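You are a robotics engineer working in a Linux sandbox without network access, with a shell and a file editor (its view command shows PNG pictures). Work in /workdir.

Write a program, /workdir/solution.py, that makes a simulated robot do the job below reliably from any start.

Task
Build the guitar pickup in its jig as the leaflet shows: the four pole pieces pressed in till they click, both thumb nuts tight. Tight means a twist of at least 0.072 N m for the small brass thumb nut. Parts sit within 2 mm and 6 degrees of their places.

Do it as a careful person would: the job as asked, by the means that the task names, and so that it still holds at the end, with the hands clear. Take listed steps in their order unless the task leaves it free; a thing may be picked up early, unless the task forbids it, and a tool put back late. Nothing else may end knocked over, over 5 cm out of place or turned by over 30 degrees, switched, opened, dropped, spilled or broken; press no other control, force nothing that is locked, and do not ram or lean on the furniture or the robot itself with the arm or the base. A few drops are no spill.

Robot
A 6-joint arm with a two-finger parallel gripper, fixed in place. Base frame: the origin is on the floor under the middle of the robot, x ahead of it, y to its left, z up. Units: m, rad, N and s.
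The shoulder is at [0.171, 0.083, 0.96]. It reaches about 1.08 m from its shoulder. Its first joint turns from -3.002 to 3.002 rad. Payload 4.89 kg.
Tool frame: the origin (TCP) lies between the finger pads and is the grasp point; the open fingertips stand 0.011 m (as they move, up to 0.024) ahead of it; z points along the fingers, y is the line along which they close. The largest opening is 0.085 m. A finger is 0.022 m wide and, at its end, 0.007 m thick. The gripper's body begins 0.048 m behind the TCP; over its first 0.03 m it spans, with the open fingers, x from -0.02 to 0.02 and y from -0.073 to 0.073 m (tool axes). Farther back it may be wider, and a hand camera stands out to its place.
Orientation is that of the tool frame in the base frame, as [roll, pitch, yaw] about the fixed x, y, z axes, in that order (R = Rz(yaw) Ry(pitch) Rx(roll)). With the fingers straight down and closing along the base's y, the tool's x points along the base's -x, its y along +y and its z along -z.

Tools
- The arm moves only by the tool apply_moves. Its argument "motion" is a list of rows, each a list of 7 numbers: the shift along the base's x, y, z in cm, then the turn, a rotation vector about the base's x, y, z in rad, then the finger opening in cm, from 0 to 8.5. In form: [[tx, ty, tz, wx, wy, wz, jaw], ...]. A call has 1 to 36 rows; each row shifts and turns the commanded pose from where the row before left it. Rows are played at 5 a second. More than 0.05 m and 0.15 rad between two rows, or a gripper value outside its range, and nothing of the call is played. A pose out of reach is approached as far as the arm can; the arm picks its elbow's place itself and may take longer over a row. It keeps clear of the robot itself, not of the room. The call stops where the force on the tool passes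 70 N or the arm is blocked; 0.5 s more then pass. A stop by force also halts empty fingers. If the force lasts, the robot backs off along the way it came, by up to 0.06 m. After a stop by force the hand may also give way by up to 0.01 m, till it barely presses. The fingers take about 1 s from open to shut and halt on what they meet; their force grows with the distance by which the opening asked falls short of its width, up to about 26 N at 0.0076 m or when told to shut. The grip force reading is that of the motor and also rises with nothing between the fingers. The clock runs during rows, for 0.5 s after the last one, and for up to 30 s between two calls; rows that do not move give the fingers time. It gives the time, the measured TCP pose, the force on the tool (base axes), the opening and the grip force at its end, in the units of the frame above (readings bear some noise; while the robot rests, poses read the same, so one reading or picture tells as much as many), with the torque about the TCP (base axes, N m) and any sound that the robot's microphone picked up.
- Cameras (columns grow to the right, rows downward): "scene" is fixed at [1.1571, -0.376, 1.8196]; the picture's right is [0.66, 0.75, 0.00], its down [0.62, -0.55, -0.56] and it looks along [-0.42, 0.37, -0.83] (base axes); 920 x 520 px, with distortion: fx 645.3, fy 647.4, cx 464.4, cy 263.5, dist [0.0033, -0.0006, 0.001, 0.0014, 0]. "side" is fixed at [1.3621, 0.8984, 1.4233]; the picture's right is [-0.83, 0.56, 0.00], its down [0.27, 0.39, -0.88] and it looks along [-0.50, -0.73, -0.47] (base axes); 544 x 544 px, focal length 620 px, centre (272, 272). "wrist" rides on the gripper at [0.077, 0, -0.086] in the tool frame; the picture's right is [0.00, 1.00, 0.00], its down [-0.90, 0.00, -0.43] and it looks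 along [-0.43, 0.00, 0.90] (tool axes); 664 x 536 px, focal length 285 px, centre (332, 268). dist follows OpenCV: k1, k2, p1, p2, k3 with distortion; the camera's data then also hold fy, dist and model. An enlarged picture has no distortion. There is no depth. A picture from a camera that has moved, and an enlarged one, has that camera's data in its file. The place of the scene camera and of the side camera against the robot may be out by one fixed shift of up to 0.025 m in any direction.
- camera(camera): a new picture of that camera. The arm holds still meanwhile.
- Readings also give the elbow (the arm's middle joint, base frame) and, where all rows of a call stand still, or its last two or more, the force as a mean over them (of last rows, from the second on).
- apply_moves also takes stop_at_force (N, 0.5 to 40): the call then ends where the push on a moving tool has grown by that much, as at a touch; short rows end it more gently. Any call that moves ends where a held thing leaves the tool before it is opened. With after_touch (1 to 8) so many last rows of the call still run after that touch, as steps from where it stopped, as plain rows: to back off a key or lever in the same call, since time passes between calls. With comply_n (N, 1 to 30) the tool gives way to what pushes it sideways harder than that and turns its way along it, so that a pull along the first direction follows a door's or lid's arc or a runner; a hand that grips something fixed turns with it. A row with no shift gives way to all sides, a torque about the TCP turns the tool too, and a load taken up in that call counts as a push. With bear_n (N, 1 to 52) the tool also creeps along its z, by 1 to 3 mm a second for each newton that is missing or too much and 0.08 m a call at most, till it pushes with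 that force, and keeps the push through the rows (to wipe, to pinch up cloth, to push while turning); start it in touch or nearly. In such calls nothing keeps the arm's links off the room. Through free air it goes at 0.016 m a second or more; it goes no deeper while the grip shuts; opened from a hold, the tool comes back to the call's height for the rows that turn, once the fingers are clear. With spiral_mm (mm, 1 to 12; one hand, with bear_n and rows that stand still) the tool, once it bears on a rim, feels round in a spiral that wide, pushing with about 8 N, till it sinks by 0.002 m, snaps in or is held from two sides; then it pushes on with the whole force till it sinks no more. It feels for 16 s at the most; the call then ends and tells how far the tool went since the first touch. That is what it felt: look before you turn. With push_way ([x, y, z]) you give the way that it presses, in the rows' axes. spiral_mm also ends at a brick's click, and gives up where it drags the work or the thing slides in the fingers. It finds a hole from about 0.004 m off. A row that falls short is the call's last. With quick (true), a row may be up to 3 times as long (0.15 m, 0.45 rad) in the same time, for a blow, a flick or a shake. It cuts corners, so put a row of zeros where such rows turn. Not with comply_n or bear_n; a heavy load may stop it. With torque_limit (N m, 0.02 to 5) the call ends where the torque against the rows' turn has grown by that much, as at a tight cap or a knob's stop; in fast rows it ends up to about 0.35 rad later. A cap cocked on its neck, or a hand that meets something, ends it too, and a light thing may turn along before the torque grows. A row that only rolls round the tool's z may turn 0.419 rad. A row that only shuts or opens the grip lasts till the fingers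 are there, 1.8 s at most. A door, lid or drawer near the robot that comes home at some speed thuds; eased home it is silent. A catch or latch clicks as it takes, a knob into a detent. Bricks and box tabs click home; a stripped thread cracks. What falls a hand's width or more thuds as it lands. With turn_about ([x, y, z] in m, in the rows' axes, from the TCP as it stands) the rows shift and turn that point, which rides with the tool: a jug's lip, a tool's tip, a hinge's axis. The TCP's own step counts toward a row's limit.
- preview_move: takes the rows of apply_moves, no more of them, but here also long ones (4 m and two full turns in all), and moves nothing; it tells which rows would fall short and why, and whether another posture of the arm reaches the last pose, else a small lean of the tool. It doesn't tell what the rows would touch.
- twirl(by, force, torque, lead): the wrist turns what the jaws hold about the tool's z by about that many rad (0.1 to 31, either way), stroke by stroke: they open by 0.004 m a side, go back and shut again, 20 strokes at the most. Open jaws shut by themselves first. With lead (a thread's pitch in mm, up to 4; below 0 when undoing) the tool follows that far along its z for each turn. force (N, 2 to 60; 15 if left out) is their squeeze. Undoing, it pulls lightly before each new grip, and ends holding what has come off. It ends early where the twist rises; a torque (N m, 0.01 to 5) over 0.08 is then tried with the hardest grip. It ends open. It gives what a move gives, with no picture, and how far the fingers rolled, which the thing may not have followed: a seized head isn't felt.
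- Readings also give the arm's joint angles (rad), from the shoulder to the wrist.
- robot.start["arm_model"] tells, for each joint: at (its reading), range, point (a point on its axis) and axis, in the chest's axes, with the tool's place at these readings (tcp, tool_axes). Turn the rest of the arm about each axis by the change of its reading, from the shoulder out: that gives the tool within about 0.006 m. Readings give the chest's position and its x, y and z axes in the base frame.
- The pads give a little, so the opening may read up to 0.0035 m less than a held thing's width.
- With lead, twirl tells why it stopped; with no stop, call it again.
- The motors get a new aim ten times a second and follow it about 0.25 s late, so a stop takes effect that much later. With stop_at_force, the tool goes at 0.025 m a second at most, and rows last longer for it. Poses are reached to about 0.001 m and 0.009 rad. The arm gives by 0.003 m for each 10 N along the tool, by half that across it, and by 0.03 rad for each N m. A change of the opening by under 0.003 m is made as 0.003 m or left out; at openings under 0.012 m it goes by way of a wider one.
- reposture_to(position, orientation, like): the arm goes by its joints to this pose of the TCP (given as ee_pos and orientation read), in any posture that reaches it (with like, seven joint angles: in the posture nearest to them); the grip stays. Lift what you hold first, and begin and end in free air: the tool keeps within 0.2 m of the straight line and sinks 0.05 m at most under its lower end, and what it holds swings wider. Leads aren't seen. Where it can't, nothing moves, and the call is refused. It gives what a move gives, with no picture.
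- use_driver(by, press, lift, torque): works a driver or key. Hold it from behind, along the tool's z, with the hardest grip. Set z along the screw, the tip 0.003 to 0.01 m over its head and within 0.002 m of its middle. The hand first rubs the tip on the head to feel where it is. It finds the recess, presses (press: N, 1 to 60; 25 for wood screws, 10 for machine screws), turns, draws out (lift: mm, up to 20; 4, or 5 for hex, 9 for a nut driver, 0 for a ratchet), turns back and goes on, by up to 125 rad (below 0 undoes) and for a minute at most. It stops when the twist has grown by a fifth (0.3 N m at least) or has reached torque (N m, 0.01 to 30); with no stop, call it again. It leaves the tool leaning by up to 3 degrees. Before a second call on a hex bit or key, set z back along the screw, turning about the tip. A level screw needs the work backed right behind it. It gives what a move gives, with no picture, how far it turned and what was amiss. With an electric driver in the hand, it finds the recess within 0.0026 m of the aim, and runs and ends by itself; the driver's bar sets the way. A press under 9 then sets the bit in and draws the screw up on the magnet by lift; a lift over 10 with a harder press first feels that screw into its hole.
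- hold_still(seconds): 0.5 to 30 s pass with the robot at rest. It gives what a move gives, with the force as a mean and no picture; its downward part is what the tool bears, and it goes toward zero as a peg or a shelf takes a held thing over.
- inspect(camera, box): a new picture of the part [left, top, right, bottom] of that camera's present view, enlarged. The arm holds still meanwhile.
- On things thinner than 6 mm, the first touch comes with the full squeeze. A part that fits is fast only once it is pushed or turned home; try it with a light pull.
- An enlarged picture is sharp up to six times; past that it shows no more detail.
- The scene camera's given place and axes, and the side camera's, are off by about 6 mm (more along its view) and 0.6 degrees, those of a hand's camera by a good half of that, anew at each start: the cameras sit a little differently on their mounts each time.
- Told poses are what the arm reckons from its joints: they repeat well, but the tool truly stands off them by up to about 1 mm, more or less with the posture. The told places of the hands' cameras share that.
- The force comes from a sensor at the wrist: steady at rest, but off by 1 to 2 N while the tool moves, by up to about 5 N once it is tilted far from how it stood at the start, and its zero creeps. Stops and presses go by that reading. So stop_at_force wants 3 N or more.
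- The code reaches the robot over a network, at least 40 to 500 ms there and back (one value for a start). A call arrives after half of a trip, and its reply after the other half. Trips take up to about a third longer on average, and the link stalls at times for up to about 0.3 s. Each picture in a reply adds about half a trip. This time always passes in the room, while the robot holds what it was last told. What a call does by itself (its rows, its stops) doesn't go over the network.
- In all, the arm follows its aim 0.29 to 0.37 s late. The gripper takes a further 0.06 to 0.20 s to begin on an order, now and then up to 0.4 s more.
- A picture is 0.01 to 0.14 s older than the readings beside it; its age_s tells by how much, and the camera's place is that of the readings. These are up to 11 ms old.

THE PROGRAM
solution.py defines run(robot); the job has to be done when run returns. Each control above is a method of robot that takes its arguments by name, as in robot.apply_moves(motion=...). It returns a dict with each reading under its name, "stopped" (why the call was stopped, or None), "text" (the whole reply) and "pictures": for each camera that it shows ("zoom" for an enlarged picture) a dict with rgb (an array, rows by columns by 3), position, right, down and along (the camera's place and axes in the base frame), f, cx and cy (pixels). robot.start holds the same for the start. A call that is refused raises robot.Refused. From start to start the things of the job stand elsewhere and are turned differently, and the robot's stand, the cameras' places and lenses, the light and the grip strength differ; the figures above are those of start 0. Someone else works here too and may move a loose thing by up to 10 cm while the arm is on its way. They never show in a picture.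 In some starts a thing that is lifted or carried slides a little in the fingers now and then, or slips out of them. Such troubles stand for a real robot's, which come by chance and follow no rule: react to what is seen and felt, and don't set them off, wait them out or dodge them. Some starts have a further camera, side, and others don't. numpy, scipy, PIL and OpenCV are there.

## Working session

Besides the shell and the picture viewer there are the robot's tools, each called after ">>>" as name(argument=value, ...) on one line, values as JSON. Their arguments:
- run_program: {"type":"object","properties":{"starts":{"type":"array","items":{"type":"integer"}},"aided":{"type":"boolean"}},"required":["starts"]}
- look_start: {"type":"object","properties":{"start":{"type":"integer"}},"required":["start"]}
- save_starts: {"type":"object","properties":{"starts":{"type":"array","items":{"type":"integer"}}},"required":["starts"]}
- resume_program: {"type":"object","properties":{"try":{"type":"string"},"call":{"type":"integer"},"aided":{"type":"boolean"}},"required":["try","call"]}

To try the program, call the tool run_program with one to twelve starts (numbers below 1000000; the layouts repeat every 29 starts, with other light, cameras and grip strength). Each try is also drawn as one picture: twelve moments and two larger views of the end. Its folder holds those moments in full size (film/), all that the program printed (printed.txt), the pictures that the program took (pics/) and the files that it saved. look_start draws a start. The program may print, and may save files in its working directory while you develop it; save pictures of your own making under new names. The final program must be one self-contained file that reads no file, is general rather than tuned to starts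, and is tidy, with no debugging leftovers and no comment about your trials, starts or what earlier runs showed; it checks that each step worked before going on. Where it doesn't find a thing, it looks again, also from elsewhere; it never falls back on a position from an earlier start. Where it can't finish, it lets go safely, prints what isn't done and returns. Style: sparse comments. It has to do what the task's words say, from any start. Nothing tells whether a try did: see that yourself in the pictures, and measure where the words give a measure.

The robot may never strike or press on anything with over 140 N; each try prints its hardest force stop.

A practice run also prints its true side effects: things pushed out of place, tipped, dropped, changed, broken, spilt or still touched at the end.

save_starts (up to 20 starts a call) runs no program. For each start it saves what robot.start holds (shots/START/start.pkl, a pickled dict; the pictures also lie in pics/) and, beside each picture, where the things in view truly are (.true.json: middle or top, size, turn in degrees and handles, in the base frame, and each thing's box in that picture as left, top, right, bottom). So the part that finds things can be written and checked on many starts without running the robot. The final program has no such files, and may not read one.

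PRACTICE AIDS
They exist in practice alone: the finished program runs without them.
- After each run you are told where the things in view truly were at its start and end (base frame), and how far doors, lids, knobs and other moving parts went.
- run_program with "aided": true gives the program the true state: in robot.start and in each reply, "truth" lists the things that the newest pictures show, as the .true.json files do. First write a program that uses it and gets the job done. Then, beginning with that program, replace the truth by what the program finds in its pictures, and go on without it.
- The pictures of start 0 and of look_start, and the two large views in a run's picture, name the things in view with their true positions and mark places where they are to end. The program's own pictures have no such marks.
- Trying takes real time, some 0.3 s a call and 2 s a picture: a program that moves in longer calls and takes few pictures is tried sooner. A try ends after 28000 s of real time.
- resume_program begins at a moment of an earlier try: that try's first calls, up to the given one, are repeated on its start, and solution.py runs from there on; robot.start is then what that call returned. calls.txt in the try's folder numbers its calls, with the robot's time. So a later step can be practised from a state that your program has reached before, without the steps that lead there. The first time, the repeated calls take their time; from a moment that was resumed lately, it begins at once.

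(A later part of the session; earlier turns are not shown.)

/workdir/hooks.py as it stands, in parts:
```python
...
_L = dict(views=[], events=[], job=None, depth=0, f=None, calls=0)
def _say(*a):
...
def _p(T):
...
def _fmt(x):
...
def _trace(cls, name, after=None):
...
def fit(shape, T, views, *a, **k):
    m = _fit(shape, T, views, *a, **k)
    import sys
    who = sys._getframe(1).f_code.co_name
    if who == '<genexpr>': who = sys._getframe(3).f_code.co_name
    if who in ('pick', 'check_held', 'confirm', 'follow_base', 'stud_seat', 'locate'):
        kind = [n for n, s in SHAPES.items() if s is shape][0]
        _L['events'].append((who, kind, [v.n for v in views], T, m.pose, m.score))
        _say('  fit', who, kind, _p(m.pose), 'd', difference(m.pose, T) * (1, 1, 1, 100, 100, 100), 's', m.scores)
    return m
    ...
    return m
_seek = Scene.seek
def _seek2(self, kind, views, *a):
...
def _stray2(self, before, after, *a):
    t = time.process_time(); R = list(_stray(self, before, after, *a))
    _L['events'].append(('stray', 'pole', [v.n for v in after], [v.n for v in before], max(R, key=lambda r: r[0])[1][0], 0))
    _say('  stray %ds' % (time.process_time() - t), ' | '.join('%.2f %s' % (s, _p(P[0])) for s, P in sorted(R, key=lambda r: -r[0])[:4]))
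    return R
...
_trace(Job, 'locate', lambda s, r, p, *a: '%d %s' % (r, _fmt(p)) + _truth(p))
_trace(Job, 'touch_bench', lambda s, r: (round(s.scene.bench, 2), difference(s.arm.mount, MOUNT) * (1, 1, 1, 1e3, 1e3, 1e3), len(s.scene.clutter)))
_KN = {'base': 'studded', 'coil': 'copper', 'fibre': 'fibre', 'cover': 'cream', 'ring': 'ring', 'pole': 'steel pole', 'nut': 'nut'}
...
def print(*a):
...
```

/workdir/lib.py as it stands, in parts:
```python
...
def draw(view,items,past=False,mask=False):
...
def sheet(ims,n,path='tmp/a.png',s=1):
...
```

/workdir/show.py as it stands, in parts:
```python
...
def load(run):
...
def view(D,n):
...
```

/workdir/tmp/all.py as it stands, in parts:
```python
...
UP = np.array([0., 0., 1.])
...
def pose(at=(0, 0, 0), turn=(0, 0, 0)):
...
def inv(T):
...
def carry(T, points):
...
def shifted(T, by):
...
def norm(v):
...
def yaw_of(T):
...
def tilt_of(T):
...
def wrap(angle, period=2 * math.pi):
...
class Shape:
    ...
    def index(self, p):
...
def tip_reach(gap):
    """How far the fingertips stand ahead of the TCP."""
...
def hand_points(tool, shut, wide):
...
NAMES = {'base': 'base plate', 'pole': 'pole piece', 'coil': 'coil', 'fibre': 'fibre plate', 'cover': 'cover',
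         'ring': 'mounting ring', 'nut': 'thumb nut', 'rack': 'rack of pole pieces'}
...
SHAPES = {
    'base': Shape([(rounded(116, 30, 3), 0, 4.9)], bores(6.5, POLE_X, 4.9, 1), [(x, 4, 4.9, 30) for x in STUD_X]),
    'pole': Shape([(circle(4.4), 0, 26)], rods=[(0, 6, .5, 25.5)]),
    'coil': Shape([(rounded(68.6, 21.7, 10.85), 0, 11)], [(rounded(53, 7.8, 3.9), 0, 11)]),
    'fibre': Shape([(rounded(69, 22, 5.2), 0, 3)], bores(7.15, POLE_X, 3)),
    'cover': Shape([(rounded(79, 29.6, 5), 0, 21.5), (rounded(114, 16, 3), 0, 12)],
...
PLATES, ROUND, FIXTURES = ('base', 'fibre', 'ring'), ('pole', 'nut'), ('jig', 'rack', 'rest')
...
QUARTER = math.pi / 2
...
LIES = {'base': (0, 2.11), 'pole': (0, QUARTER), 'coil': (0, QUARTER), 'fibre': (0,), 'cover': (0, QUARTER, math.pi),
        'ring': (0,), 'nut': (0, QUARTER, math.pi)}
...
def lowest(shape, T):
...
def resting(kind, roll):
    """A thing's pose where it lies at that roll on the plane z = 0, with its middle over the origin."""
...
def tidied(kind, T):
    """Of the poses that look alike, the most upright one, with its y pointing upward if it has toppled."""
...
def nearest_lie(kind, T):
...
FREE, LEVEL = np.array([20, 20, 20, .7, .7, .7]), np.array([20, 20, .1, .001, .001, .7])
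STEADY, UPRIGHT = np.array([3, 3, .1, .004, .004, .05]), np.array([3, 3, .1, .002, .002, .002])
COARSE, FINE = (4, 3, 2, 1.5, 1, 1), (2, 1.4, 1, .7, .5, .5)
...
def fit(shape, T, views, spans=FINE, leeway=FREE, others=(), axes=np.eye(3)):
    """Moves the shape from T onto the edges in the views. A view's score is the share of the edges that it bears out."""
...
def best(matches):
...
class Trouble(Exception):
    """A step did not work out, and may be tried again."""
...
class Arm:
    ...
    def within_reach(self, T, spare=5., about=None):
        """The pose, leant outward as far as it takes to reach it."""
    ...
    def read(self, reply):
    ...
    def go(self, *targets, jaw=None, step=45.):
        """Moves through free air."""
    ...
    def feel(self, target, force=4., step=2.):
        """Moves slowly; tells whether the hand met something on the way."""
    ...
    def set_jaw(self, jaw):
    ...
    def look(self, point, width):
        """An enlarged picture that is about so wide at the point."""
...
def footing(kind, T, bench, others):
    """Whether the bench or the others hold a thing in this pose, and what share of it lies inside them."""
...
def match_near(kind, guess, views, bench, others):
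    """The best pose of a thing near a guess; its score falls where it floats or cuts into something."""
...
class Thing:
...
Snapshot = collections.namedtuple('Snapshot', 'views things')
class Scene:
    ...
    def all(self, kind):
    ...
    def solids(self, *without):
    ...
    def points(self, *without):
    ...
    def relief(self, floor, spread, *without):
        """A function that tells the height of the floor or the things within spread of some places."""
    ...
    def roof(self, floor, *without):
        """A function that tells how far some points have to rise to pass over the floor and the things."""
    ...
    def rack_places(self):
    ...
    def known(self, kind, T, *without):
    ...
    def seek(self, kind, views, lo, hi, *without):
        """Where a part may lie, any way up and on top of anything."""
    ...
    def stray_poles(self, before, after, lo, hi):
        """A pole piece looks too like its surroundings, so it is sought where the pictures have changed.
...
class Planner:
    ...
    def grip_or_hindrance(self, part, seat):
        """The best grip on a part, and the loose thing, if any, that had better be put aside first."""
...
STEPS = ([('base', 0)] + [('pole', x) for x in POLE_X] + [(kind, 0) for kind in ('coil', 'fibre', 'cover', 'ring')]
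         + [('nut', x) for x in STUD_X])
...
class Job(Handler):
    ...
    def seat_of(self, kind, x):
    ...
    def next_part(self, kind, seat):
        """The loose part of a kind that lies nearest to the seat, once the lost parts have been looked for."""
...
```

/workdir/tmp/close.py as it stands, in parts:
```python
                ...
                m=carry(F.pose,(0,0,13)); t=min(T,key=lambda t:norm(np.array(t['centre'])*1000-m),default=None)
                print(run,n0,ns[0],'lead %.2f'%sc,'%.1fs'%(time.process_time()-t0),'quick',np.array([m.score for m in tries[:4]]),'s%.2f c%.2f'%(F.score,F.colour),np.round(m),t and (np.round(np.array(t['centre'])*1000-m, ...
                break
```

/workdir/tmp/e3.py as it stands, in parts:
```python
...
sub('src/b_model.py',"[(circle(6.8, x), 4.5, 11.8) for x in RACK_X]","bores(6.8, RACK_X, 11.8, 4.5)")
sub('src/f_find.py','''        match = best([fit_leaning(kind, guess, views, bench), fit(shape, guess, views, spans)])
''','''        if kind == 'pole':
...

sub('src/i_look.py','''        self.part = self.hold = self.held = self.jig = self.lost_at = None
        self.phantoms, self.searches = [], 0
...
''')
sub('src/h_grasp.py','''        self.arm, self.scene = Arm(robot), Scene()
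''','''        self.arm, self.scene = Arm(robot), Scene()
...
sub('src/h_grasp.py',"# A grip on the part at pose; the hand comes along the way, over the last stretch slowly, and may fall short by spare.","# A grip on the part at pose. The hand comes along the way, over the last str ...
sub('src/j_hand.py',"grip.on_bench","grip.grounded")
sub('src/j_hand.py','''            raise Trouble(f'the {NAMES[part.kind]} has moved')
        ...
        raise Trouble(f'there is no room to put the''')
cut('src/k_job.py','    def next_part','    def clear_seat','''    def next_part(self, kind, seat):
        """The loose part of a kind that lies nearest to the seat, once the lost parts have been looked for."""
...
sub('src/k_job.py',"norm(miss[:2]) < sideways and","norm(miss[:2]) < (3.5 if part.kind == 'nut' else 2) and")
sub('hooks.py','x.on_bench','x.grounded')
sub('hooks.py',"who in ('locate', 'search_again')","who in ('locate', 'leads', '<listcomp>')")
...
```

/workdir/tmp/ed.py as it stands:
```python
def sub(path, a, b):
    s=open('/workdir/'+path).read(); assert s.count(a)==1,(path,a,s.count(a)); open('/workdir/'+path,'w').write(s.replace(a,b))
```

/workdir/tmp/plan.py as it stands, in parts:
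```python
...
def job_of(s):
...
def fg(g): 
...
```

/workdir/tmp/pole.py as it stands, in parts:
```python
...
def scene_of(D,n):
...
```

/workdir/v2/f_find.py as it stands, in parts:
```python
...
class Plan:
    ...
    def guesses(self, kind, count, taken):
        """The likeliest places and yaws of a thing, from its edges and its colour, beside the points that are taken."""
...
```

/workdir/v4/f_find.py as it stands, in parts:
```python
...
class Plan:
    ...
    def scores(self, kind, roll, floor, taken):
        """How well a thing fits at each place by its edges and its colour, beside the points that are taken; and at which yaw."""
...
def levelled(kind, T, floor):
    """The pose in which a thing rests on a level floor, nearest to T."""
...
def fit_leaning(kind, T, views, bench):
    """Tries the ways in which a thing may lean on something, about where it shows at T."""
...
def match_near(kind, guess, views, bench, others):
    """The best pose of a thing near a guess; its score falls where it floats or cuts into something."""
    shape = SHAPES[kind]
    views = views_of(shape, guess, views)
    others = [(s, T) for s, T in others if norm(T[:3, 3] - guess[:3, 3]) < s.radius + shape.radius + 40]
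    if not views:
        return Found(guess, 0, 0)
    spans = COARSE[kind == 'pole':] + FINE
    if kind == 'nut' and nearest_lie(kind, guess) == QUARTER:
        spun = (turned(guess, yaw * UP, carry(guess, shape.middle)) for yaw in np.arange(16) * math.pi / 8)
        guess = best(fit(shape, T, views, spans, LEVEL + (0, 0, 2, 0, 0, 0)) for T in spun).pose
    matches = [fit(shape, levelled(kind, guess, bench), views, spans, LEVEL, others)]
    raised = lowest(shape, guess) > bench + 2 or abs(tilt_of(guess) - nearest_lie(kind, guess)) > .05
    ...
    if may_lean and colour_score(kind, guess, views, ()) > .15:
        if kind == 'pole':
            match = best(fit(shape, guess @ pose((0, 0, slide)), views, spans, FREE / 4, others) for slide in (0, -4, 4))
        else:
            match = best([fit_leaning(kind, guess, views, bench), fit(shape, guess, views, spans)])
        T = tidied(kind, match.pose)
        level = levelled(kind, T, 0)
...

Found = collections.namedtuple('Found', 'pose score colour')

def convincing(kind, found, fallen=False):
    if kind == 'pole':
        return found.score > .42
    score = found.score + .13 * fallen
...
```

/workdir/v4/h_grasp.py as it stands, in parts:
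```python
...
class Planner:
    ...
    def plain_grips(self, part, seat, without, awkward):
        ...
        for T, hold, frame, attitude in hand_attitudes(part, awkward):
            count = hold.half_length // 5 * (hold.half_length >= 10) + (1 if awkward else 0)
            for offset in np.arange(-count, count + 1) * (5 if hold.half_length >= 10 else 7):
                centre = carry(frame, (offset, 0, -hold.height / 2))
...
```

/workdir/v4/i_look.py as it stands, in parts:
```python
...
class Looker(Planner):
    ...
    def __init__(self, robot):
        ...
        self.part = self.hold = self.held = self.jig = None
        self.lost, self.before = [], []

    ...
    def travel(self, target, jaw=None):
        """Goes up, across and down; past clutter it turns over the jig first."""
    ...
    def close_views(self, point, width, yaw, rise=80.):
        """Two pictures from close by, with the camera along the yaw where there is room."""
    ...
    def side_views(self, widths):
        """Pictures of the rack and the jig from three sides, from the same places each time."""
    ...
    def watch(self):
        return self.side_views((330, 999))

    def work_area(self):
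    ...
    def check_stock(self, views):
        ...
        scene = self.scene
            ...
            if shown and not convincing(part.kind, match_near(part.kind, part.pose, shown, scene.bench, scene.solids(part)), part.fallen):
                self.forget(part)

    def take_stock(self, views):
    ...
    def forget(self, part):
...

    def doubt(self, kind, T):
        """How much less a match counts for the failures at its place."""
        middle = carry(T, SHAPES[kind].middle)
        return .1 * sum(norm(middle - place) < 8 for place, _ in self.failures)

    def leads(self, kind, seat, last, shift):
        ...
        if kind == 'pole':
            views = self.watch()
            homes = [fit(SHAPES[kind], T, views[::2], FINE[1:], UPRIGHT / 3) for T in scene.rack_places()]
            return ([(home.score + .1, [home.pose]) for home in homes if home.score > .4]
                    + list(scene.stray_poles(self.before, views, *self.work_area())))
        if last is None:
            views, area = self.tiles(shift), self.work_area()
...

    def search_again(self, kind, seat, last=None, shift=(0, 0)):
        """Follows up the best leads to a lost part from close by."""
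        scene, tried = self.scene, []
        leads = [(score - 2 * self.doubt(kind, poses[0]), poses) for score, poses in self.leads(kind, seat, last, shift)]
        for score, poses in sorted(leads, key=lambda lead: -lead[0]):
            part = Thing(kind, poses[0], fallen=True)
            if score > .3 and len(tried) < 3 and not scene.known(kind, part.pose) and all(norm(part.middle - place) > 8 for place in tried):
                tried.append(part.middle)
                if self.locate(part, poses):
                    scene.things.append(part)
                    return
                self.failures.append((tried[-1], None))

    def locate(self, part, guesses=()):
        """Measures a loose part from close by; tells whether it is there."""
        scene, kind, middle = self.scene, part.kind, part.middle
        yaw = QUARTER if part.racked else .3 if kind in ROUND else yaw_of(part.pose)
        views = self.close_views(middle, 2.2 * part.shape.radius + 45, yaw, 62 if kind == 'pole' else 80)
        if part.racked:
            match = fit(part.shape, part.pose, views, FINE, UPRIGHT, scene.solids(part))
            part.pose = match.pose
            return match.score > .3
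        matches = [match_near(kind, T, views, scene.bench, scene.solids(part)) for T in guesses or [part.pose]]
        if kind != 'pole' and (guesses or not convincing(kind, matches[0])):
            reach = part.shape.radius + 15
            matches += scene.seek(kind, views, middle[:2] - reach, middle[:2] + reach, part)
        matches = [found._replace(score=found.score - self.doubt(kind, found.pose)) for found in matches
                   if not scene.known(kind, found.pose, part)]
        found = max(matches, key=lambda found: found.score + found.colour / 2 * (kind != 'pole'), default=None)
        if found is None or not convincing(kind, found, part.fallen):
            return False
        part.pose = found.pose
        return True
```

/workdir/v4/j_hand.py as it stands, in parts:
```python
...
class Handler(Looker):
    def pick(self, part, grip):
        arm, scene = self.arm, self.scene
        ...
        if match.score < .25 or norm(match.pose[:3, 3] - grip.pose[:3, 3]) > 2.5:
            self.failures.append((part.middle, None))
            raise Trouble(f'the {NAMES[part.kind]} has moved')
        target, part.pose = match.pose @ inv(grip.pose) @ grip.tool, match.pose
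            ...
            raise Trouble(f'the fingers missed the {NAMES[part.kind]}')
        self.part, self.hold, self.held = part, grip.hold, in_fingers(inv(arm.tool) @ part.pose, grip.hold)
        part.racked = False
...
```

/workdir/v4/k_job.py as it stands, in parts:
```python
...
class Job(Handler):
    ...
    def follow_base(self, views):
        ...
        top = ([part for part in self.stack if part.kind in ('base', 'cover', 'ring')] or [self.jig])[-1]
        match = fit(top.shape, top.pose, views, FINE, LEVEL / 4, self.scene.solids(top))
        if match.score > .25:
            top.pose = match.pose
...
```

View /workdir/tmp/a.png

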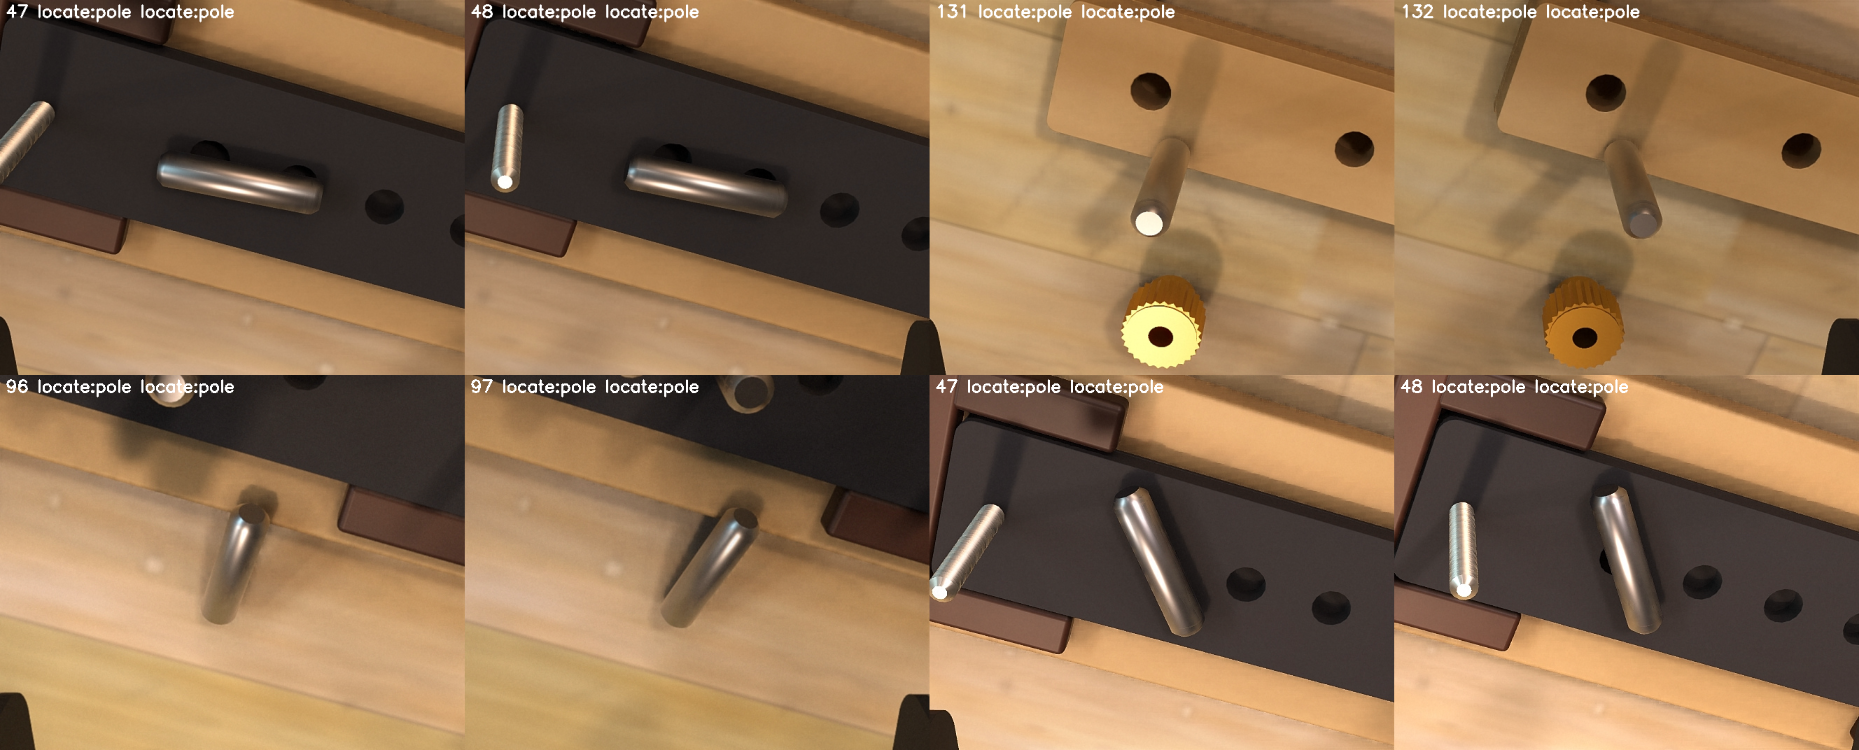

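```bash
cd /workdir && cat > tmp/close2.py <<'E'
import sys,time; sys.path.insert(0,'/workdir/tmp')
from pole import *
A=pickle.load(open(f'/workdir/tmp/stray0.pkl','rb'))+pickle.load(open(f'/workdir/tmp/stray1.pkl','rb'))
ims=[]
for run,n0,n,k in (('026_start127',90,96,0),('026_start130',58,64,0),('026_start118',41,47,1)):
    R=[a[2] for a in A if a[0]==run and a[1]==n0][0]; P=R[k][1]; D=load(run); V=[view(D,n),view(D,n+1)]; s=scene_of(D,n)
    tries=sorted((fit(SHAPES['pole'],T,V,COARSE[1:],FREE/4) for T in P),key=lambda m:-m.score)
    for m in tries[:4]:
        f=fit(SHAPES['pole'],m.pose,V,COARSE[1:]+FINE,FREE/4); F=match_near('pole',m.pose,V,s.bench,s.solids())
        print(run,*['%.2f %s t%d |'%(x.score,np.round(carry(x.pose,(0,0,13)),1),math.degrees(tilt_of(x.pose))) for x in (m,f,F)],footing('pole',f.pose,s.bench,s.solids()))
    F=best(match_near('pole',m.pose,V,s.bench,s.solids()) for m in tries[:4])
    ims+=[draw(v,[(SHAPES['pole'],F.pose)]) for v in V]
sheet(ims,3,'tmp/a.png',.8)
E
OMP_NUM_THREADS=1 python tmp/close2.py
```

```text
026_start127 0.48 [794.8  37.  865.8] t67 | 0.54 [795.1  37.1 865.4] t68 | 0.64 [798.3  37.  864. ] t69 | (np.True_, np.float64(0.0225))
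026_start127 0.39 [789.1  37.2 868.6] t56 | 0.42 [789.3  37.1 868.5] t57 | 0.45 [792.   37.1 867.1] t55 | (np.True_, np.float64(0.0))
026_start127 0.38 [786.5  36.5 871.7] t31 | 0.50 [787.3  36.4 870.8] t33 | 0.49 [787.3  36.4 870.7] t33 | (np.True_, np.float64(0.0025))
026_start127 0.38 [796.3  37.5 863.8] t87 | 0.46 [796.2  37.5 864. ] t88 | 0.65 [796.5  37.7 863.2] t89 | (np.True_, np.float64(0.10125))
026_start130 0.60 [ 842.9 -213.1  864. ] t86 | 0.84 [ 842.6 -213.4  865.1] t82 | 0.66 [ 843.  -213.   863.2] t89 | (np.True_, np.float64(0.0))
026_start130 0.47 [ 845.  -214.1  863. ] t93 | 0.51 [ 844.9 -214.   863.1] t92 | 0.59 [ 844.7 -213.8  863.2] t89 | (np.True_, np.float64(0.05125))
026_start130 0.39 [ 842.2 -211.5  862.3] t91 | 0.52 [ 841.5 -212.4  864.4] t93 | 0.54 [ 844.3 -213.7  863.2] t89 | (np.True_, np.float64(0.03625))
026_start130 0.32 [ 846.1 -210.2  861.4] t91 | 0.35 [ 846.2 -210.3  861.3] t92 | 0.32 [ 847.1 -210.5  863.2] t89 | (np.True_, np.float64(0.03375))
026_start118 0.38 [776.   22.2 877.5] t65 | 0.44 [775.9  23.4 878.2] t63 | 0.67 [777.1  18.7 877.1] t66 | (np.True_, np.float64(0.0))
026_start118 0.27 [749.2  44.6 873.9] t88 | 0.32 [749.2  44.5 873.7] t89 | 0.18 [752.5  47.  873.7] t89 | (np.True_, np.float64(0.27625))
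026_start118 0.25 [760.8  51.1 877. ] t88 | 0.29 [761.2  51.3 876.8] t87 | 0.35 [755.6  47.5 877. ] t89 | (np.True_, np.float64(0.0))
026_start118 0.25 [752.7  47.  877.5] t90 | 0.31 [752.5  46.9 877.8] t89 | 0.32 [752.5  46.9 877.8] t89 | (np.True_, np.float64(0.0))
```

View /workdir/tmp/a.png

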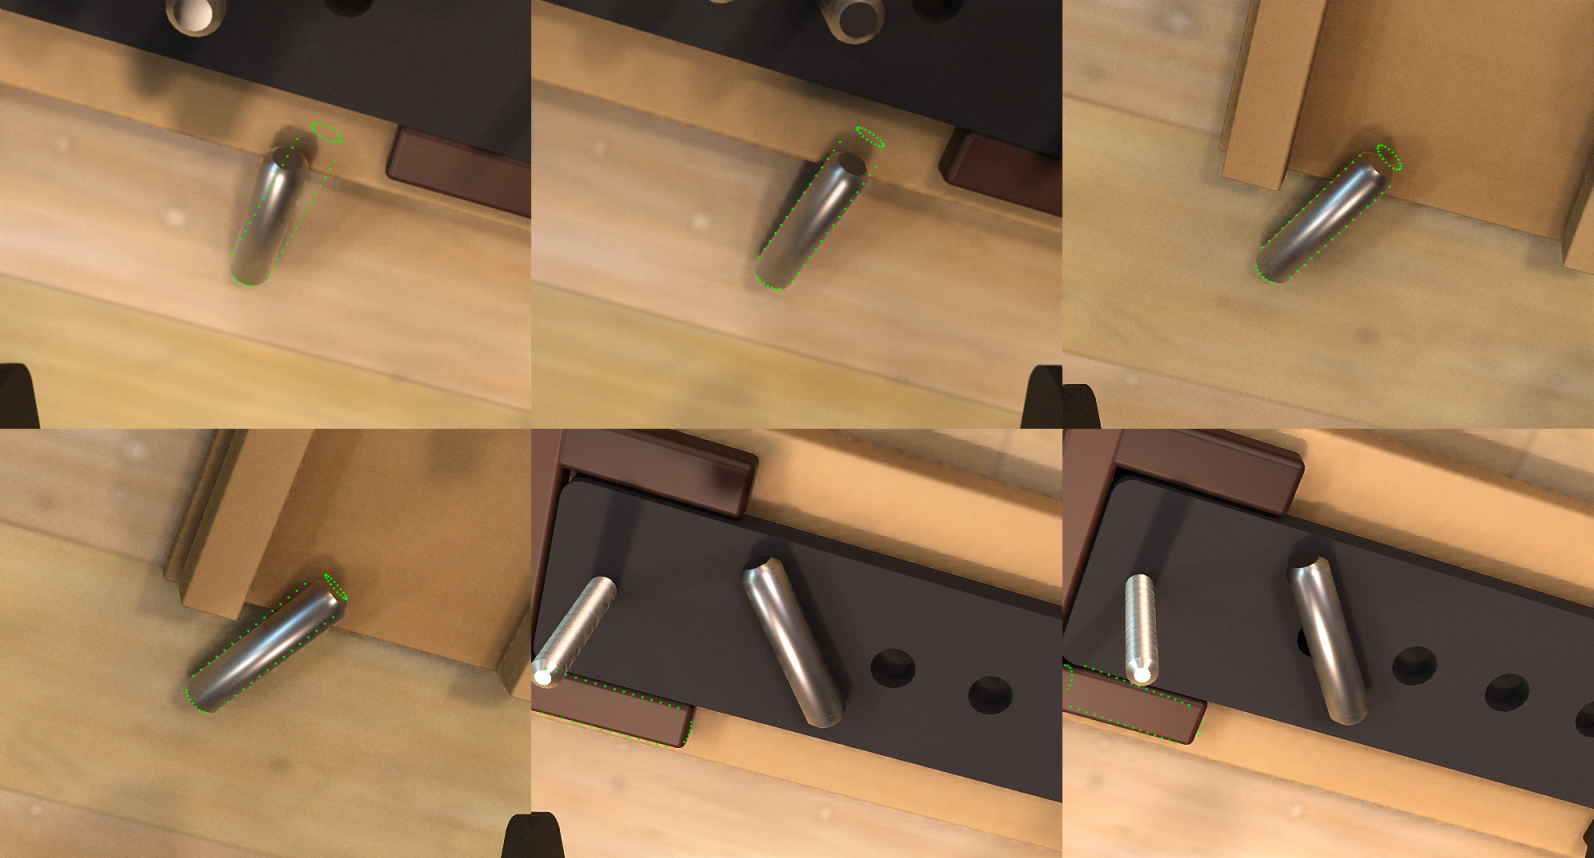

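```bash
cd /workdir && python - <<'E'
import sys; sys.path.insert(0,'tmp')
from ed import sub
sub('src/f_find.py','''    spans = COARSE[kind == 'pole':] + FINE
''','''    spans = COARSE + FINE
''')
sub('src/f_find.py','''        if kind == 'pole':
            match = best(fit(shape, guess @ pose((0, 0, slide)), views, spans, FREE / 4, others) for slide in (0, -4, 4))
        else:
            match = best([fit_leaning(kind, guess, views, bench), fit(shape, guess, views, spans)])
''','''        match = best([fit_leaning(kind, guess, views, bench), fit(shape, guess, views, spans)])
''')
sub('src/f_find.py','''Found = collections.namedtuple''','''def match_pole(guesses, views, bench, others):
    """The best pose of a pole piece near the guesses; it is taken to lie or stand straight if that fits about as well."""
    shape, spans = SHAPES['pole'], COARSE[1:] + FINE
    tries = sorted((fit(shape, T, views, COARSE[1:], FREE / 4) for T in guesses), key=lambda match: -match.score)
    match = best(fit(shape, rough.pose @ pose((0, 0, slide)), views, spans, FREE / 4) for rough in tries[:6] for slide in (0, -3, 3))
    T = tidied('pole', match.pose)
    level = levelled('pole', T, 0)
    floor = carry(T, shape.middle)[2] - carry(level, shape.middle)[2]
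    floor, sink = (bench, 0) if floor < bench + 2.5 else (floor, 3)
    straight = fit(shape, shifted(level, floor * UP), views, spans, LEVEL + (0, 0, sink, 0, 0, 0))
    if straight.score > match.score - .07:
        match = straight
    return Found(tidied('pole', match.pose), match.score - footing('pole', match.pose, bench, others)[1], 0)


Found = collections.namedtuple''')
sub('src/f_find.py','''        return found.score > .42''','''        return found.score > .4''')
s=open('tmp/close.py').read()
s=s.replace('''                tries=sorted((fit(SHAPES['pole'],T,V,COARSE[1:],FREE/4) for T in P),key=lambda m:-m.score)
                F=best(match_near('pole',m.pose,V,s.bench,s.solids()) for m in tries[:4])''','''                F=match_pole(P,V,s.bench,s.solids())''').replace("'quick',np.array([m.score for m in tries[:4]]),","")
open('tmp/close.py','w').write(s)
E
export OMP_NUM_THREADS=1; (python tmp/close.py 0 > tmp/o0 2>&1 & python tmp/close.py 1 > tmp/o1 2>&1; wait); cat tmp/o0 tmp/o1
```

```text
026_start118 41 47 lead 0.80 0.5s s0.78 c0.00 [758.  42. 877.] (array([ 0.7, -0.1, -1.1]), 90) 90
026_start118 41 47 lead 0.38 0.4s s0.60 c0.00 [777.  19. 877.] (array([-17.9,  23.3,  -1.3]), 90) 66
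026_start118 90 98 lead 0.60 0.5s s0.83 c0.00 [761.  72. 885.] (array([ 0.3, -0.5, -0.7]), 0) 0
026_start118 90 102 lead 0.39 0.5s s-0.10 c0.00 [757.  73. 873.] (array([ 3.7, -1.1, 10.6]), 0) 90
026_start118 119 125 lead 0.74 0.4s s0.69 c0.00 [716.  69. 864.] (array([ 0.1, -0.1, -0.5]), 90) 90
026_start118 119 125 lead 0.33 0.4s s0.34 c0.00 [716.  65. 864.] (array([ 0.3,  4.4, -0.5]), 90) 90
026_start118 154 164 lead 0.72 0.5s s0.53 c0.00 [715.  72. 864.] (array([ 0.6,  0.8, -0.5]), 90) 90
026_start118 154 164 lead 0.45 0.5s s0.39 c0.00 [717.  71. 864.] (array([-0.6,  2.5, -0.5]), 90) 90
026_start124 41 47 lead 0.83 0.5s s0.73 c0.00 [812.  -3. 878.] (array([-0.4,  0.9, -2. ]), 90) 90
026_start124 90 96 lead 0.76 0.5s s0.69 c0.00 [801.  24. 879.] (array([-0.3,  0.8, -2.7]), 90) 90
026_start124 125 131 lead 0.75 0.5s s0.84 c0.00 [710. -33. 887.] (array([-0.4,  0.5, -2.3]), 0) 0
026_start128 54 60 lead 0.83 0.5s s0.76 c0.00 [857. -91. 876.] (array([-0.2, -0.5,  0.2]), 90) 90
026_start128 115 121 lead 0.74 0.5s s0.10 c0.00 [ 807. -141.  878.] None 0
026_start128 115 121 lead 0.42 0.5s s0.09 c0.00 [ 806. -154.  870.] None 90
026_start121 32 38 lead 0.72 0.4s s0.80 c0.00 [ 783. -114.  863.] (array([1. , 0.1, 0.5]), 90) 90
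026_start121 32 38 lead 0.56 0.4s s0.44 c0.00 [ 780. -115.  863.] (array([4.2, 0.9, 0.4]), 90) 90
026_start121 78 84 lead 0.82 0.5s s0.74 c0.00 [ 849. -131.  876.] (array([ 1.2,  0.1, -0.1]), 90) 90
026_start121 107 115 lead 0.70 0.5s s0.80 c0.00 [ 783. -114.  863.] (array([1.4, 0.3, 0.5]), 90) 90
026_start121 107 113 lead 0.65 0.4s s0.14 c0.00 [ 863. -308.  863.] (array([ -2.8, 200. ,  19.4]), 0) 90
026_start121 107 117 lead 0.63 0.4s s0.82 c0.00 [761. -70. 884.] (array([0.2, 0.1, 1.1]), 0) 0
026_start127 36 42 lead 0.77 0.4s s0.86 c0.00 [704. -14. 873.] (array([ 0.1,  0.2, -0.3]), 0) 0
026_start127 36 42 lead 0.31 0.5s s0.21 c0.00 [698. -14. 860.] (array([ 6.2, -0.2, 12.6]), 0) 87
026_start127 90 96 lead 0.72 0.5s s0.62 c0.00 [798.  37. 864.] (array([-1.4, -1. ,  3.1]), 113) 69
026_start127 90 96 lead 0.52 0.5s s0.40 c0.00 [791.  44. 868.] (array([ 6.2, -7.6, -1.3]), 113) 47
026_start130 36 46 lead 0.76 0.5s s0.57 c0.00 [775. -64. 869.] (array([ 3.3, -1.6, -6.1]), 90) 67
026_start130 36 46 lead 0.42 0.4s s0.37 c0.00 [779. -70. 863.] (array([-1.2,  3.6, -0.2]), 90) 90
026_start130 58 64 lead 0.78 0.4s s0.84 c0.00 [ 843. -213.  865.] (array([-0.6,  0.4, -0.1]), 100) 82
026_start130 58 64 lead 0.37 0.5s s0.32 c0.00 [ 846. -209.  867.] (array([-4.5, -3.8, -2.3]), 100) 90
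026_start130 76 84 lead 0.77 0.4s s0.81 c0.00 [1011. -100.  863.] (array([-0.7, -0.4, -0.2]), 90) 90
026_start130 76 82 lead 0.49 0.4s s0.29 c0.00 [ 843. -208.  867.] (array([-1.3, -5.2, -2.5]), 100) 90
026_start130 76 98 lead 0.40 0.4s s0.24 c0.00 [757. -55. 880.] (array([24.8, 25.8, -7.2]), 0) 40
026_start130 92 119 lead 0.47 0.5s s0.33 c0.00 [ 848. -209.  863.] (array([-6.2, -3.6,  1.8]), 100) 90
026_start130 92 100 lead 0.42 0.5s s0.36 c0.00 [767. -26. 870.] (array([14.9, -3.4,  2.9]), 0) 43
```

```bash
cd /workdir && python - <<'E'
import sys; sys.path.insert(0,'tmp')
from ed import sub
s=open('src/f_find.py').read()
a=s.index('def match_pole'); b=s.index('Found = collections')
s=s[:a]+'''def match_pole(guesses, views, bench, others):
    """The best pose of a pole piece near the guesses; it is taken to lie or stand straight if that fits about as well."""
    shape, spans, found = SHAPES['pole'], COARSE[1:] + FINE, []
    tries = sorted((fit(shape, T, views, COARSE[1:], FREE / 4) for T in guesses), key=lambda match: -match.scores.mean())
    for rough, slide in itertools.product(tries[:6], (0, -3, 3)):
        leaning = fit(shape, rough.pose @ pose((0, 0, slide)), views, spans, FREE / 4)
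        T = tidied('pole', leaning.pose)
        level = levelled('pole', T, 0)
        floor = carry(T, shape.middle)[2] - carry(level, shape.middle)[2]
        floor, sink = (bench, 0) if floor < bench + 2.5 else (floor, 3)
        straight = fit(shape, shifted(level, floor * UP), views, spans, LEVEL + (0, 0, sink, 0, 0, 0))
        for match, doubt in ((straight, 0), (leaning, .05)):
            borne, inside = footing('pole', match.pose, bench, others)
            found.append(Found(tidied('pole', match.pose), match.scores.mean() - doubt - inside - .1 * (not borne), 0))
    return best(found)


'''+s[b:]
open('src/f_find.py','w').write(s)

sub('src/h_grasp.py','''            count = hold.half_length // 5 * (hold.half_length >= 10) + (1 if awkward else 0)
            for offset in np.arange(-count, count + 1) * (5 if hold.half_length >= 10 else 7):''','''            count = hold.half_length // 5 * (hold.half_length >= 10) + 2 * awkward
            for offset in np.arange(-count, count + 1) * 4.8:''')

s=open('src/i_look.py').read()
s=s.replace('''        self.lost, self.before = [], []''','''        self.lost, self.before = [], None''')
s=s.replace('''        return self.side_views((330, 999))''','''        return Snapshot(self.side_views((330, 999)), [Thing(thing.kind, thing.pose) for thing in self.scene.things])''')
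s=s.replace('''            views = self.watch()
            homes = [fit(SHAPES[kind], T, views[::2], FINE[1:], UPRIGHT / 3) for T in scene.rack_places()]
            return ([(home.score + .1, [home.pose]) for home in homes if home.score > .4]
                    + list(scene.stray_poles(self.before, views, *self.work_area())))
''','''            return list(scene.stray_poles(self.before, self.watch(), *self.work_area()))
''')
a=s.index('    def search_again')
s=s[:a]+'''    def search_again(self, kind, seat, last=None, shift=(0, 0)):
        """Follows up the best leads to a lost part from close by."""
        scene, tried = self.scene, []
        leads = [lead for lead in self.leads(kind, seat, last, shift) if lead[0] > (.42 if kind == 'pole' else .3)]
        for _, poses in sorted(leads, key=lambda lead: self.doubt(kind, lead[1][0]) - lead[0]):
            part = Thing(kind, poses[0], fallen=True)
            if len(tried) < 3 and not scene.known(kind, part.pose) and all(norm(part.middle - place) > 8 for place in tried):
                tried.append(part.middle)
                if self.locate(part, poses):
                    scene.things.append(part)
                    return
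                self.failures.append((tried[-1], None))

    def locate(self, part, guesses=()):
        """Measures a loose part from close by; tells whether it is there."""
        scene, kind, middle = self.scene, part.kind, part.middle
        width, others = 2.2 * part.shape.radius + 45, scene.solids(part)
        if part.racked:
            match = fit(part.shape, part.pose, self.close_views(middle, width, QUARTER, 62), FINE, UPRIGHT, others)
            part.pose = match.pose
            return match.score > .3
        if kind == 'pole':
            views = [view for turn in (0, QUARTER) for view in self.close_views(middle, width, yaw_of(part.pose) + turn, 62)]
            matches = [match_pole(guesses or [part.pose], views, scene.bench, others)]
        else:
            views = self.close_views(middle, width, .3 if kind in ROUND else yaw_of(part.pose))
            matches = [match_near(kind, part.pose, views, scene.bench, others)]
            if guesses or not convincing(kind, matches[0]):
                reach = part.shape.radius + 15
                matches += scene.seek(kind, views, middle[:2] - reach, middle[:2] + reach, part)
        matches = [found for found in matches if convincing(kind, found, part.fallen) and not scene.known(kind, found.pose, part)]
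        if matches:
            part.pose = max(matches, key=lambda found: found.score + found.colour / 2 - self.doubt(kind, found.pose)).pose
        return bool(matches)
'''
s=s.replace('''        return .1 * sum(norm''','''        return .12 * sum(norm''')
s=s.replace('''    def doubt(self, kind, T):''','''    def fail(self, part, reason, hold=None):
        """Remembers where a part could not be taken, and has it looked for anew."""
        self.failures.append((part.middle, hold))
        self.forget(part)
        raise Trouble(reason.format(NAMES[part.kind]))

    def doubt(self, kind, T):''')
open('src/i_look.py','w').write(s)

s=open('src/j_hand.py').read()
a=s.index('    def pick'); b=s.index('        self.part, self.hold, self.held = part, grip.hold')
s=s[:a]+'''    def advance(self, target, grip, spare):
        """Feels its way toward a part; tells whether the fingers touch. What they meet too early is remembered."""
        arm, scene = self.arm, self.scene
        met = arm.feel(target)
        if met and (target[:3, 3] - arm.tool[:3, 3]) @ grip.way > spare:
            pads = itertools.product((-8, 0, 8), (-grip.wide / 2 - 3, grip.wide / 2 + 3), [tip_reach(grip.wide)])
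            scene.bumps = np.vstack([scene.bumps, carry(arm.tool, list(pads))])
            raise Trouble('a finger met something beside the part')
        return met

    def pick(self, part, grip):
        arm, scene = self.arm, self.scene
        rise_over = scene.roof(scene.bench)
        starts = [shifted(grip.tool, -back * grip.way) for back in (38, 50, 65, 80)]
        start = next((T for T in starts if rise_over(hand_points(T, grip.wide, grip.wide)) < -2), starts[-1])
        self.travel(arm.within_reach(start), grip.wide)
        if abs(arm.gap - grip.wide) > 1:
            arm.set_jaw(grip.wide)
        near = shifted(grip.tool, -grip.stretch * grip.way)
        if part.fallen:
            self.advance(near, grip, 3)
        arm.go(near, step=10)
        view = arm.look(part.middle, 2.2 * part.shape.radius + 30)
        spinning = part.kind in ROUND and nearest_lie(part.kind, part.pose) != QUARTER
        match = fit(part.shape, grip.pose, [view], FINE, UPRIGHT if spinning else STEADY, scene.solids(part))
        if match.score < .25 or norm(match.pose[:3, 3] - grip.pose[:3, 3]) > 2.5:
            self.fail(part, 'the {} has moved')
        target, part.pose = match.pose @ inv(grip.pose) @ grip.tool, match.pose
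        beyond = 1.5 * grip.grounded
        if self.advance(shifted(target, beyond * grip.way), grip, grip.spare + beyond):
            arm.go(shifted(arm.aim, -.5 * grip.way))
        arm.set_jaw(0)
        if not max(grip.hold.width - 4, 1.2) < arm.gap < grip.shut + 4:
            arm.set_jaw(grip.wide)
            self.fail(part, 'the fingers missed the {}', grip.hold)
'''+s[b:]
s=s.replace('''            self.forget(part)
            raise Trouble(f'the {NAMES[part.kind]} is no longer where it was')''','''            self.fail(part, 'the {} is no longer where it was')''')
s=s.replace('''            self.failures.append((part.middle, None))
            raise Trouble(f'there is no room to grip the {NAMES[part.kind]}')''','''            self.fail(part, 'there is no room to grip the {}')''')
open('src/j_hand.py','w').write(s)

sub('src/k_job.py','''        match = fit(top.shape, top.pose, views, FINE, LEVEL / 4, self.scene.solids(top))
''','''        starts = [top.pose @ pose((0, y, 0), (0, 0, turn)) for y in (0, -1.5, 1.5) for turn in (0, -.03, .03)]
        match = best(fit(top.shape, T, views, FINE + FINE[3:], LEVEL / 4, self.scene.solids(top)) for T in starts)
''')
s=open('hooks.py').read()
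s=s.replace("[v.n for v in after], [v.n for v in before]","[v.n for v in after.views], [v.n for v in before.views]")
s=s.replace("_seek = Scene.seek","""_match_pole = match_pole
def match_pole(guesses, views, *a):
    m = _match_pole(guesses, views, *a)
    _L['events'].append(('locate', 'pole', [v.n for v in views], guesses[0], m.pose, m.score))
    _say('  pole', _p(m.pose), 's%.2f' % m.score)
    return m
_seek = Scene.seek""")
s=s.replace("if who in ('pick', 'check_held', 'confirm', 'follow_base', 'stud_seat', 'locate'):","if who in ('pick', 'check_held', 'confirm', 'stud_seat', 'locate'):")
s=s.replace("_trace(Job, 'touch_bench'","_trace(Job, 'follow_base', lambda s, r, v: _fmt((s.stack or [s.jig])[0]))\n_trace(Job, 'touch_bench'")
open('hooks.py','w').write(s)
E
export OMP_NUM_THREADS=1; (python tmp/close.py 0 > tmp/o0 2>&1 & python tmp/close.py 1 > tmp/o1 2>&1; wait); cat tmp/o0 tmp/o1 | awk '$5>.5'; cat tmp/plan.py
```

```text
026_start118 41 47 lead 0.80 1.0s s0.78 c0.00 [758.  42. 877.] (array([ 0.7, -0.1, -1.1]), 90) 90
026_start118 90 98 lead 0.60 1.0s s0.84 c0.00 [761.  72. 885.] (array([ 0.3, -0.5, -0.7]), 0) 0
026_start118 119 125 lead 0.74 0.9s s0.70 c0.00 [716.  69. 864.] (array([ 0. , -0.1, -0.5]), 90) 90
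026_start118 154 164 lead 0.72 1.0s s0.54 c0.00 [715.  72. 865.] (array([ 0.9,  0.8, -1.6]), 90) 88
026_start124 41 47 lead 0.83 1.0s s0.75 c0.00 [812.  -3. 879.] (array([-0.1,  0.9, -2.6]), 90) 90
026_start124 90 96 lead 0.76 1.0s s0.70 c0.00 [801.  24. 878.] (array([-0.5,  0.7, -2.3]), 90) 90
026_start124 125 131 lead 0.75 1.0s s0.84 c0.00 [710. -33. 887.] (array([-0.3,  0.5, -2.5]), 0) 0
026_start128 54 60 lead 0.83 0.9s s0.76 c0.00 [857. -91. 876.] (array([-0.2, -0.5,  0.2]), 90) 90
026_start128 115 121 lead 0.74 1.0s s0.06 c0.00 [ 797. -140.  863.] None 90
026_start121 32 38 lead 0.72 1.0s s0.80 c0.00 [ 783. -114.  863.] (array([1. , 0.1, 0.5]), 90) 90
026_start121 32 38 lead 0.56 1.0s s0.67 c0.00 [ 782. -114.  863.] (array([ 2.1, -0. ,  0.5]), 90) 90
026_start121 78 84 lead 0.82 0.9s s0.74 c0.00 [ 849. -131.  876.] (array([ 1.2,  0.1, -0.1]), 90) 90
026_start121 107 115 lead 0.70 0.9s s0.80 c0.00 [ 783. -114.  863.] (array([1.4, 0.3, 0.5]), 90) 90
026_start121 107 113 lead 0.65 0.9s s0.15 c0.00 [ 862. -308.  863.] (array([ -2.4, 200. ,  19.4]), 0) 90
026_start121 107 117 lead 0.63 0.9s s0.82 c0.00 [761. -70. 884.] (array([0.2, 0.1, 1.1]), 0) 0
026_start127 36 42 lead 0.77 1.0s s0.86 c0.00 [704. -14. 873.] (array([ 0.1,  0.2, -0.3]), 0) 0
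026_start127 90 96 lead 0.72 1.0s s0.57 c0.00 [798.  37. 864.] (array([-1.4, -1. ,  3.1]), 113) 69
026_start127 90 96 lead 0.52 1.0s s0.35 c0.00 [791.  44. 868.] (array([ 6.2, -7.6, -1.3]), 113) 47
026_start130 36 46 lead 0.76 0.9s s0.52 c0.00 [775. -64. 869.] (array([ 3.3, -1.6, -6.1]), 90) 67
026_start130 58 64 lead 0.78 1.0s s0.79 c0.00 [ 843. -213.  865.] (array([-0.6,  0.4, -0.1]), 100) 82
026_start130 76 84 lead 0.77 0.9s s0.82 c0.00 [1010. -100.  863.] (array([-0.5, -0.2, -0.5]), 90) 89
import sys; sys.path.insert(0,'/workdir')
from lib import *
import time
GT=pickle.load(open('tmp/gt.pkl','rb'))
class R:
    start=pickle.load(open('/workdir/shots/0/start.pkl','rb'))
def job_of(s):
    S=pickle.load(open(f'tmp/scene{s}.pkl','rb')); j=Job(R); sc=j.scene; sc.bench=860.
    sc.things=[Thing(k,tidied(k,levelled(k,T,860) if k=='nut' else T)) for k,T in S['things']]; sc.clutter=S['clutter']; sc.bare=S['bare']
    sc.plan=Plan([],860,S['grid'][0,0],S['grid'][-1,-1]+.1); j.jig=sc.all('jig')[0]
    sc.things+=[Thing('pole',sc.all('rack')[0].pose@pose((x,0,4.5)),racked=True) for x in RACK_X]
    return j
def fg(g): 
    return 'none' if g is None else 'c%.1f h%d y%.2f l%.2f sp%.1f'%(g.cost,[i for H in HOLDS.values() for i,h in enumerate(H) if h is g.hold][0],yaw_and_lean(g.tool)[0],norm(yaw_and_lean(g.tool)[1]),g.spare)
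def chain(j,part,seat):
    out=[]
    for _ in range(5):
        t=time.time(); g,w=j.grip_or_hindrance(part,seat); out.append(fg(g)+' %.1fs'%(time.time()-t))
        if w:
            out.append('[%s: %s]'%(w.kind,chain(j,w,None))); continue
        if g is None: break
        j.part,j.hold,j.held=part,g.hold,in_fingers(inv(g.tool)@g.pose,g.hold); j.arm.gap=j.arm.jaw=g.hold.width
        if seat is not None and j.placing(seat) is not None: out.append('OK'); break
        t=time.time(); tool,part.pose=j.where_to_lay(); out.append('lay y%.1f l%.2f t%.1f'%(yaw_and_lean(tool)[0],norm(yaw_and_lean(tool)[1]),tilt_of(part.pose)))
        r=j.route(g.tool,shifted(tool,20*UP)); out[-1]+=' r%d'%len(r); part.fallen=True
        if seat is None: break
    j.part=None
    return ' | '.join(out)
if __name__=='__main__':
  for s in map(int,sys.argv[2:]):
    j=job_of(s); sc=j.scene
    if sys.argv[1]=='n':
        for kind,x in STEPS:
            seat=j.seat_of(kind,x); part=j.next_part(kind,seat); c=chain(j,part,seat)
            if kind not in ROUND or c[1]!='0' : print(s,kind,c)
            part.pose,part.loose=seat,False; j.stack.append(part)
    else:
        rng=np.random.default_rng(s)
        for kind,x in STEPS:
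            seat=j.seat_of(kind,x); part=j.next_part(kind,seat)
            for lie in LIES[kind][1:]:
                spot=list(itertools.islice(sc.free_spots(part.shape.hi[0],25,j.jig.pose[:3,3]+(*rng.uniform(-150,150,2),0),part),4))[rng.integers(4)]
                part.pose=spot@pose(turn=(0,0,rng.uniform(-3,3) if kind in ROUND else math.pi*rng.integers(2)))@resting(kind,lie)
                print(s,kind,'%.1f'%lie,chain(j,part,seat))
            part.pose,part.loose=seat,False; j.stack.append(part)
```

```bash
cd /workdir && cat > tmp/tight.py <<'E'
import sys; sys.path.insert(0,'/workdir/tmp')
from plan import *
kind0=sys.argv[1]; rng=np.random.default_rng(int(sys.argv[2])); res=collections.Counter(); ims=[]
for s in map(int,sys.argv[3:]):
    j=job_of(s); sc=j.scene
    for kind,x in STEPS[:3 if kind0=='pole' else 9]:
        seat=j.seat_of(kind,x); part=j.next_part(kind,seat); part.pose,part.loose,part.racked=seat,False,False; j.stack.append(part)
    seat=j.seat_of(kind0,7.5 if kind0=='pole' else -50); part=j.next_part(kind0,seat); part.racked=False; part.fallen=True
    n=0; pts=sc.points(part); tree=cKDTree(pts); under=sc.relief(860,0,part); sh=part.shape
    while n<14:
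        at=j.jig.pose[:3,3]+(rng.uniform(-130,50),rng.uniform(-100,100),0); lie=rng.choice(LIES[kind0][1:]) if kind0=='pole' else rng.choice(LIES[kind0])
        T=pose((*at[:2],under(at[None])[0]),(0,0,rng.uniform(-3.14,3.14)))@resting(kind0,lie)
        c=carry(T,sh.cloud); floor=lowest(sh,T)
        if footing(kind0,T,860,sc.solids(part))[1]>0: continue
        side=pts[pts[:,2]>floor+1.5]
        if not len(side): side=pts
        d=cKDTree(side).query(c)[0].min()
        if d>3 or d<.5: continue
        n+=1; part.pose=T; t=time.time(); g,w=j.grip_or_hindrance(part,seat)
        res['none' if g is None and w is None else 'ok']+=1
        print(s,np.round(carry(inv(j.jig.pose),part.middle)),'lie%.1f yaw%.1f'%(lie,wrap(yaw_of(T)-1.57,math.pi)),fg(g),w and w.kind,'%.0fs'%(time.time()-t),flush=True)
print(res)
E
export OMP_NUM_THREADS=1; (python tmp/tight.py pole 0 0 3 > tmp/o0 2>&1 & python tmp/tight.py nut 1 1 5 > tmp/o1 2>&1; wait); cat tmp/o0 tmp/o1
```

```text
Traceback (most recent call last):
  File "/workdir/tmp/tight.py", line 5, in <module>
    j=job_of(s); sc=j.scene
  File "/workdir/tmp/plan.py", line 8, in job_of
    S=pickle.load(open(f'tmp/scene{s}.pkl','rb')); j=Job(R); sc=j.scene; sc.bench=860.
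                  ~~~~^^^^^^^^^^^^^^^^^^^^^^^^^^
FileNotFoundError: [Errno 2] No such file or directory: 'tmp/scene0.pkl'
Traceback (most recent call last):
  File "/workdir/tmp/tight.py", line 5, in <module>
    j=job_of(s); sc=j.scene
  File "/workdir/tmp/plan.py", line 8, in job_of
    S=pickle.load(open(f'tmp/scene{s}.pkl','rb')); j=Job(R); sc=j.scene; sc.bench=860.
                  ~~~~^^^^^^^^^^^^^^^^^^^^^^^^^^
FileNotFoundError: [Errno 2] No such file or directory: 'tmp/scene1.pkl'
```

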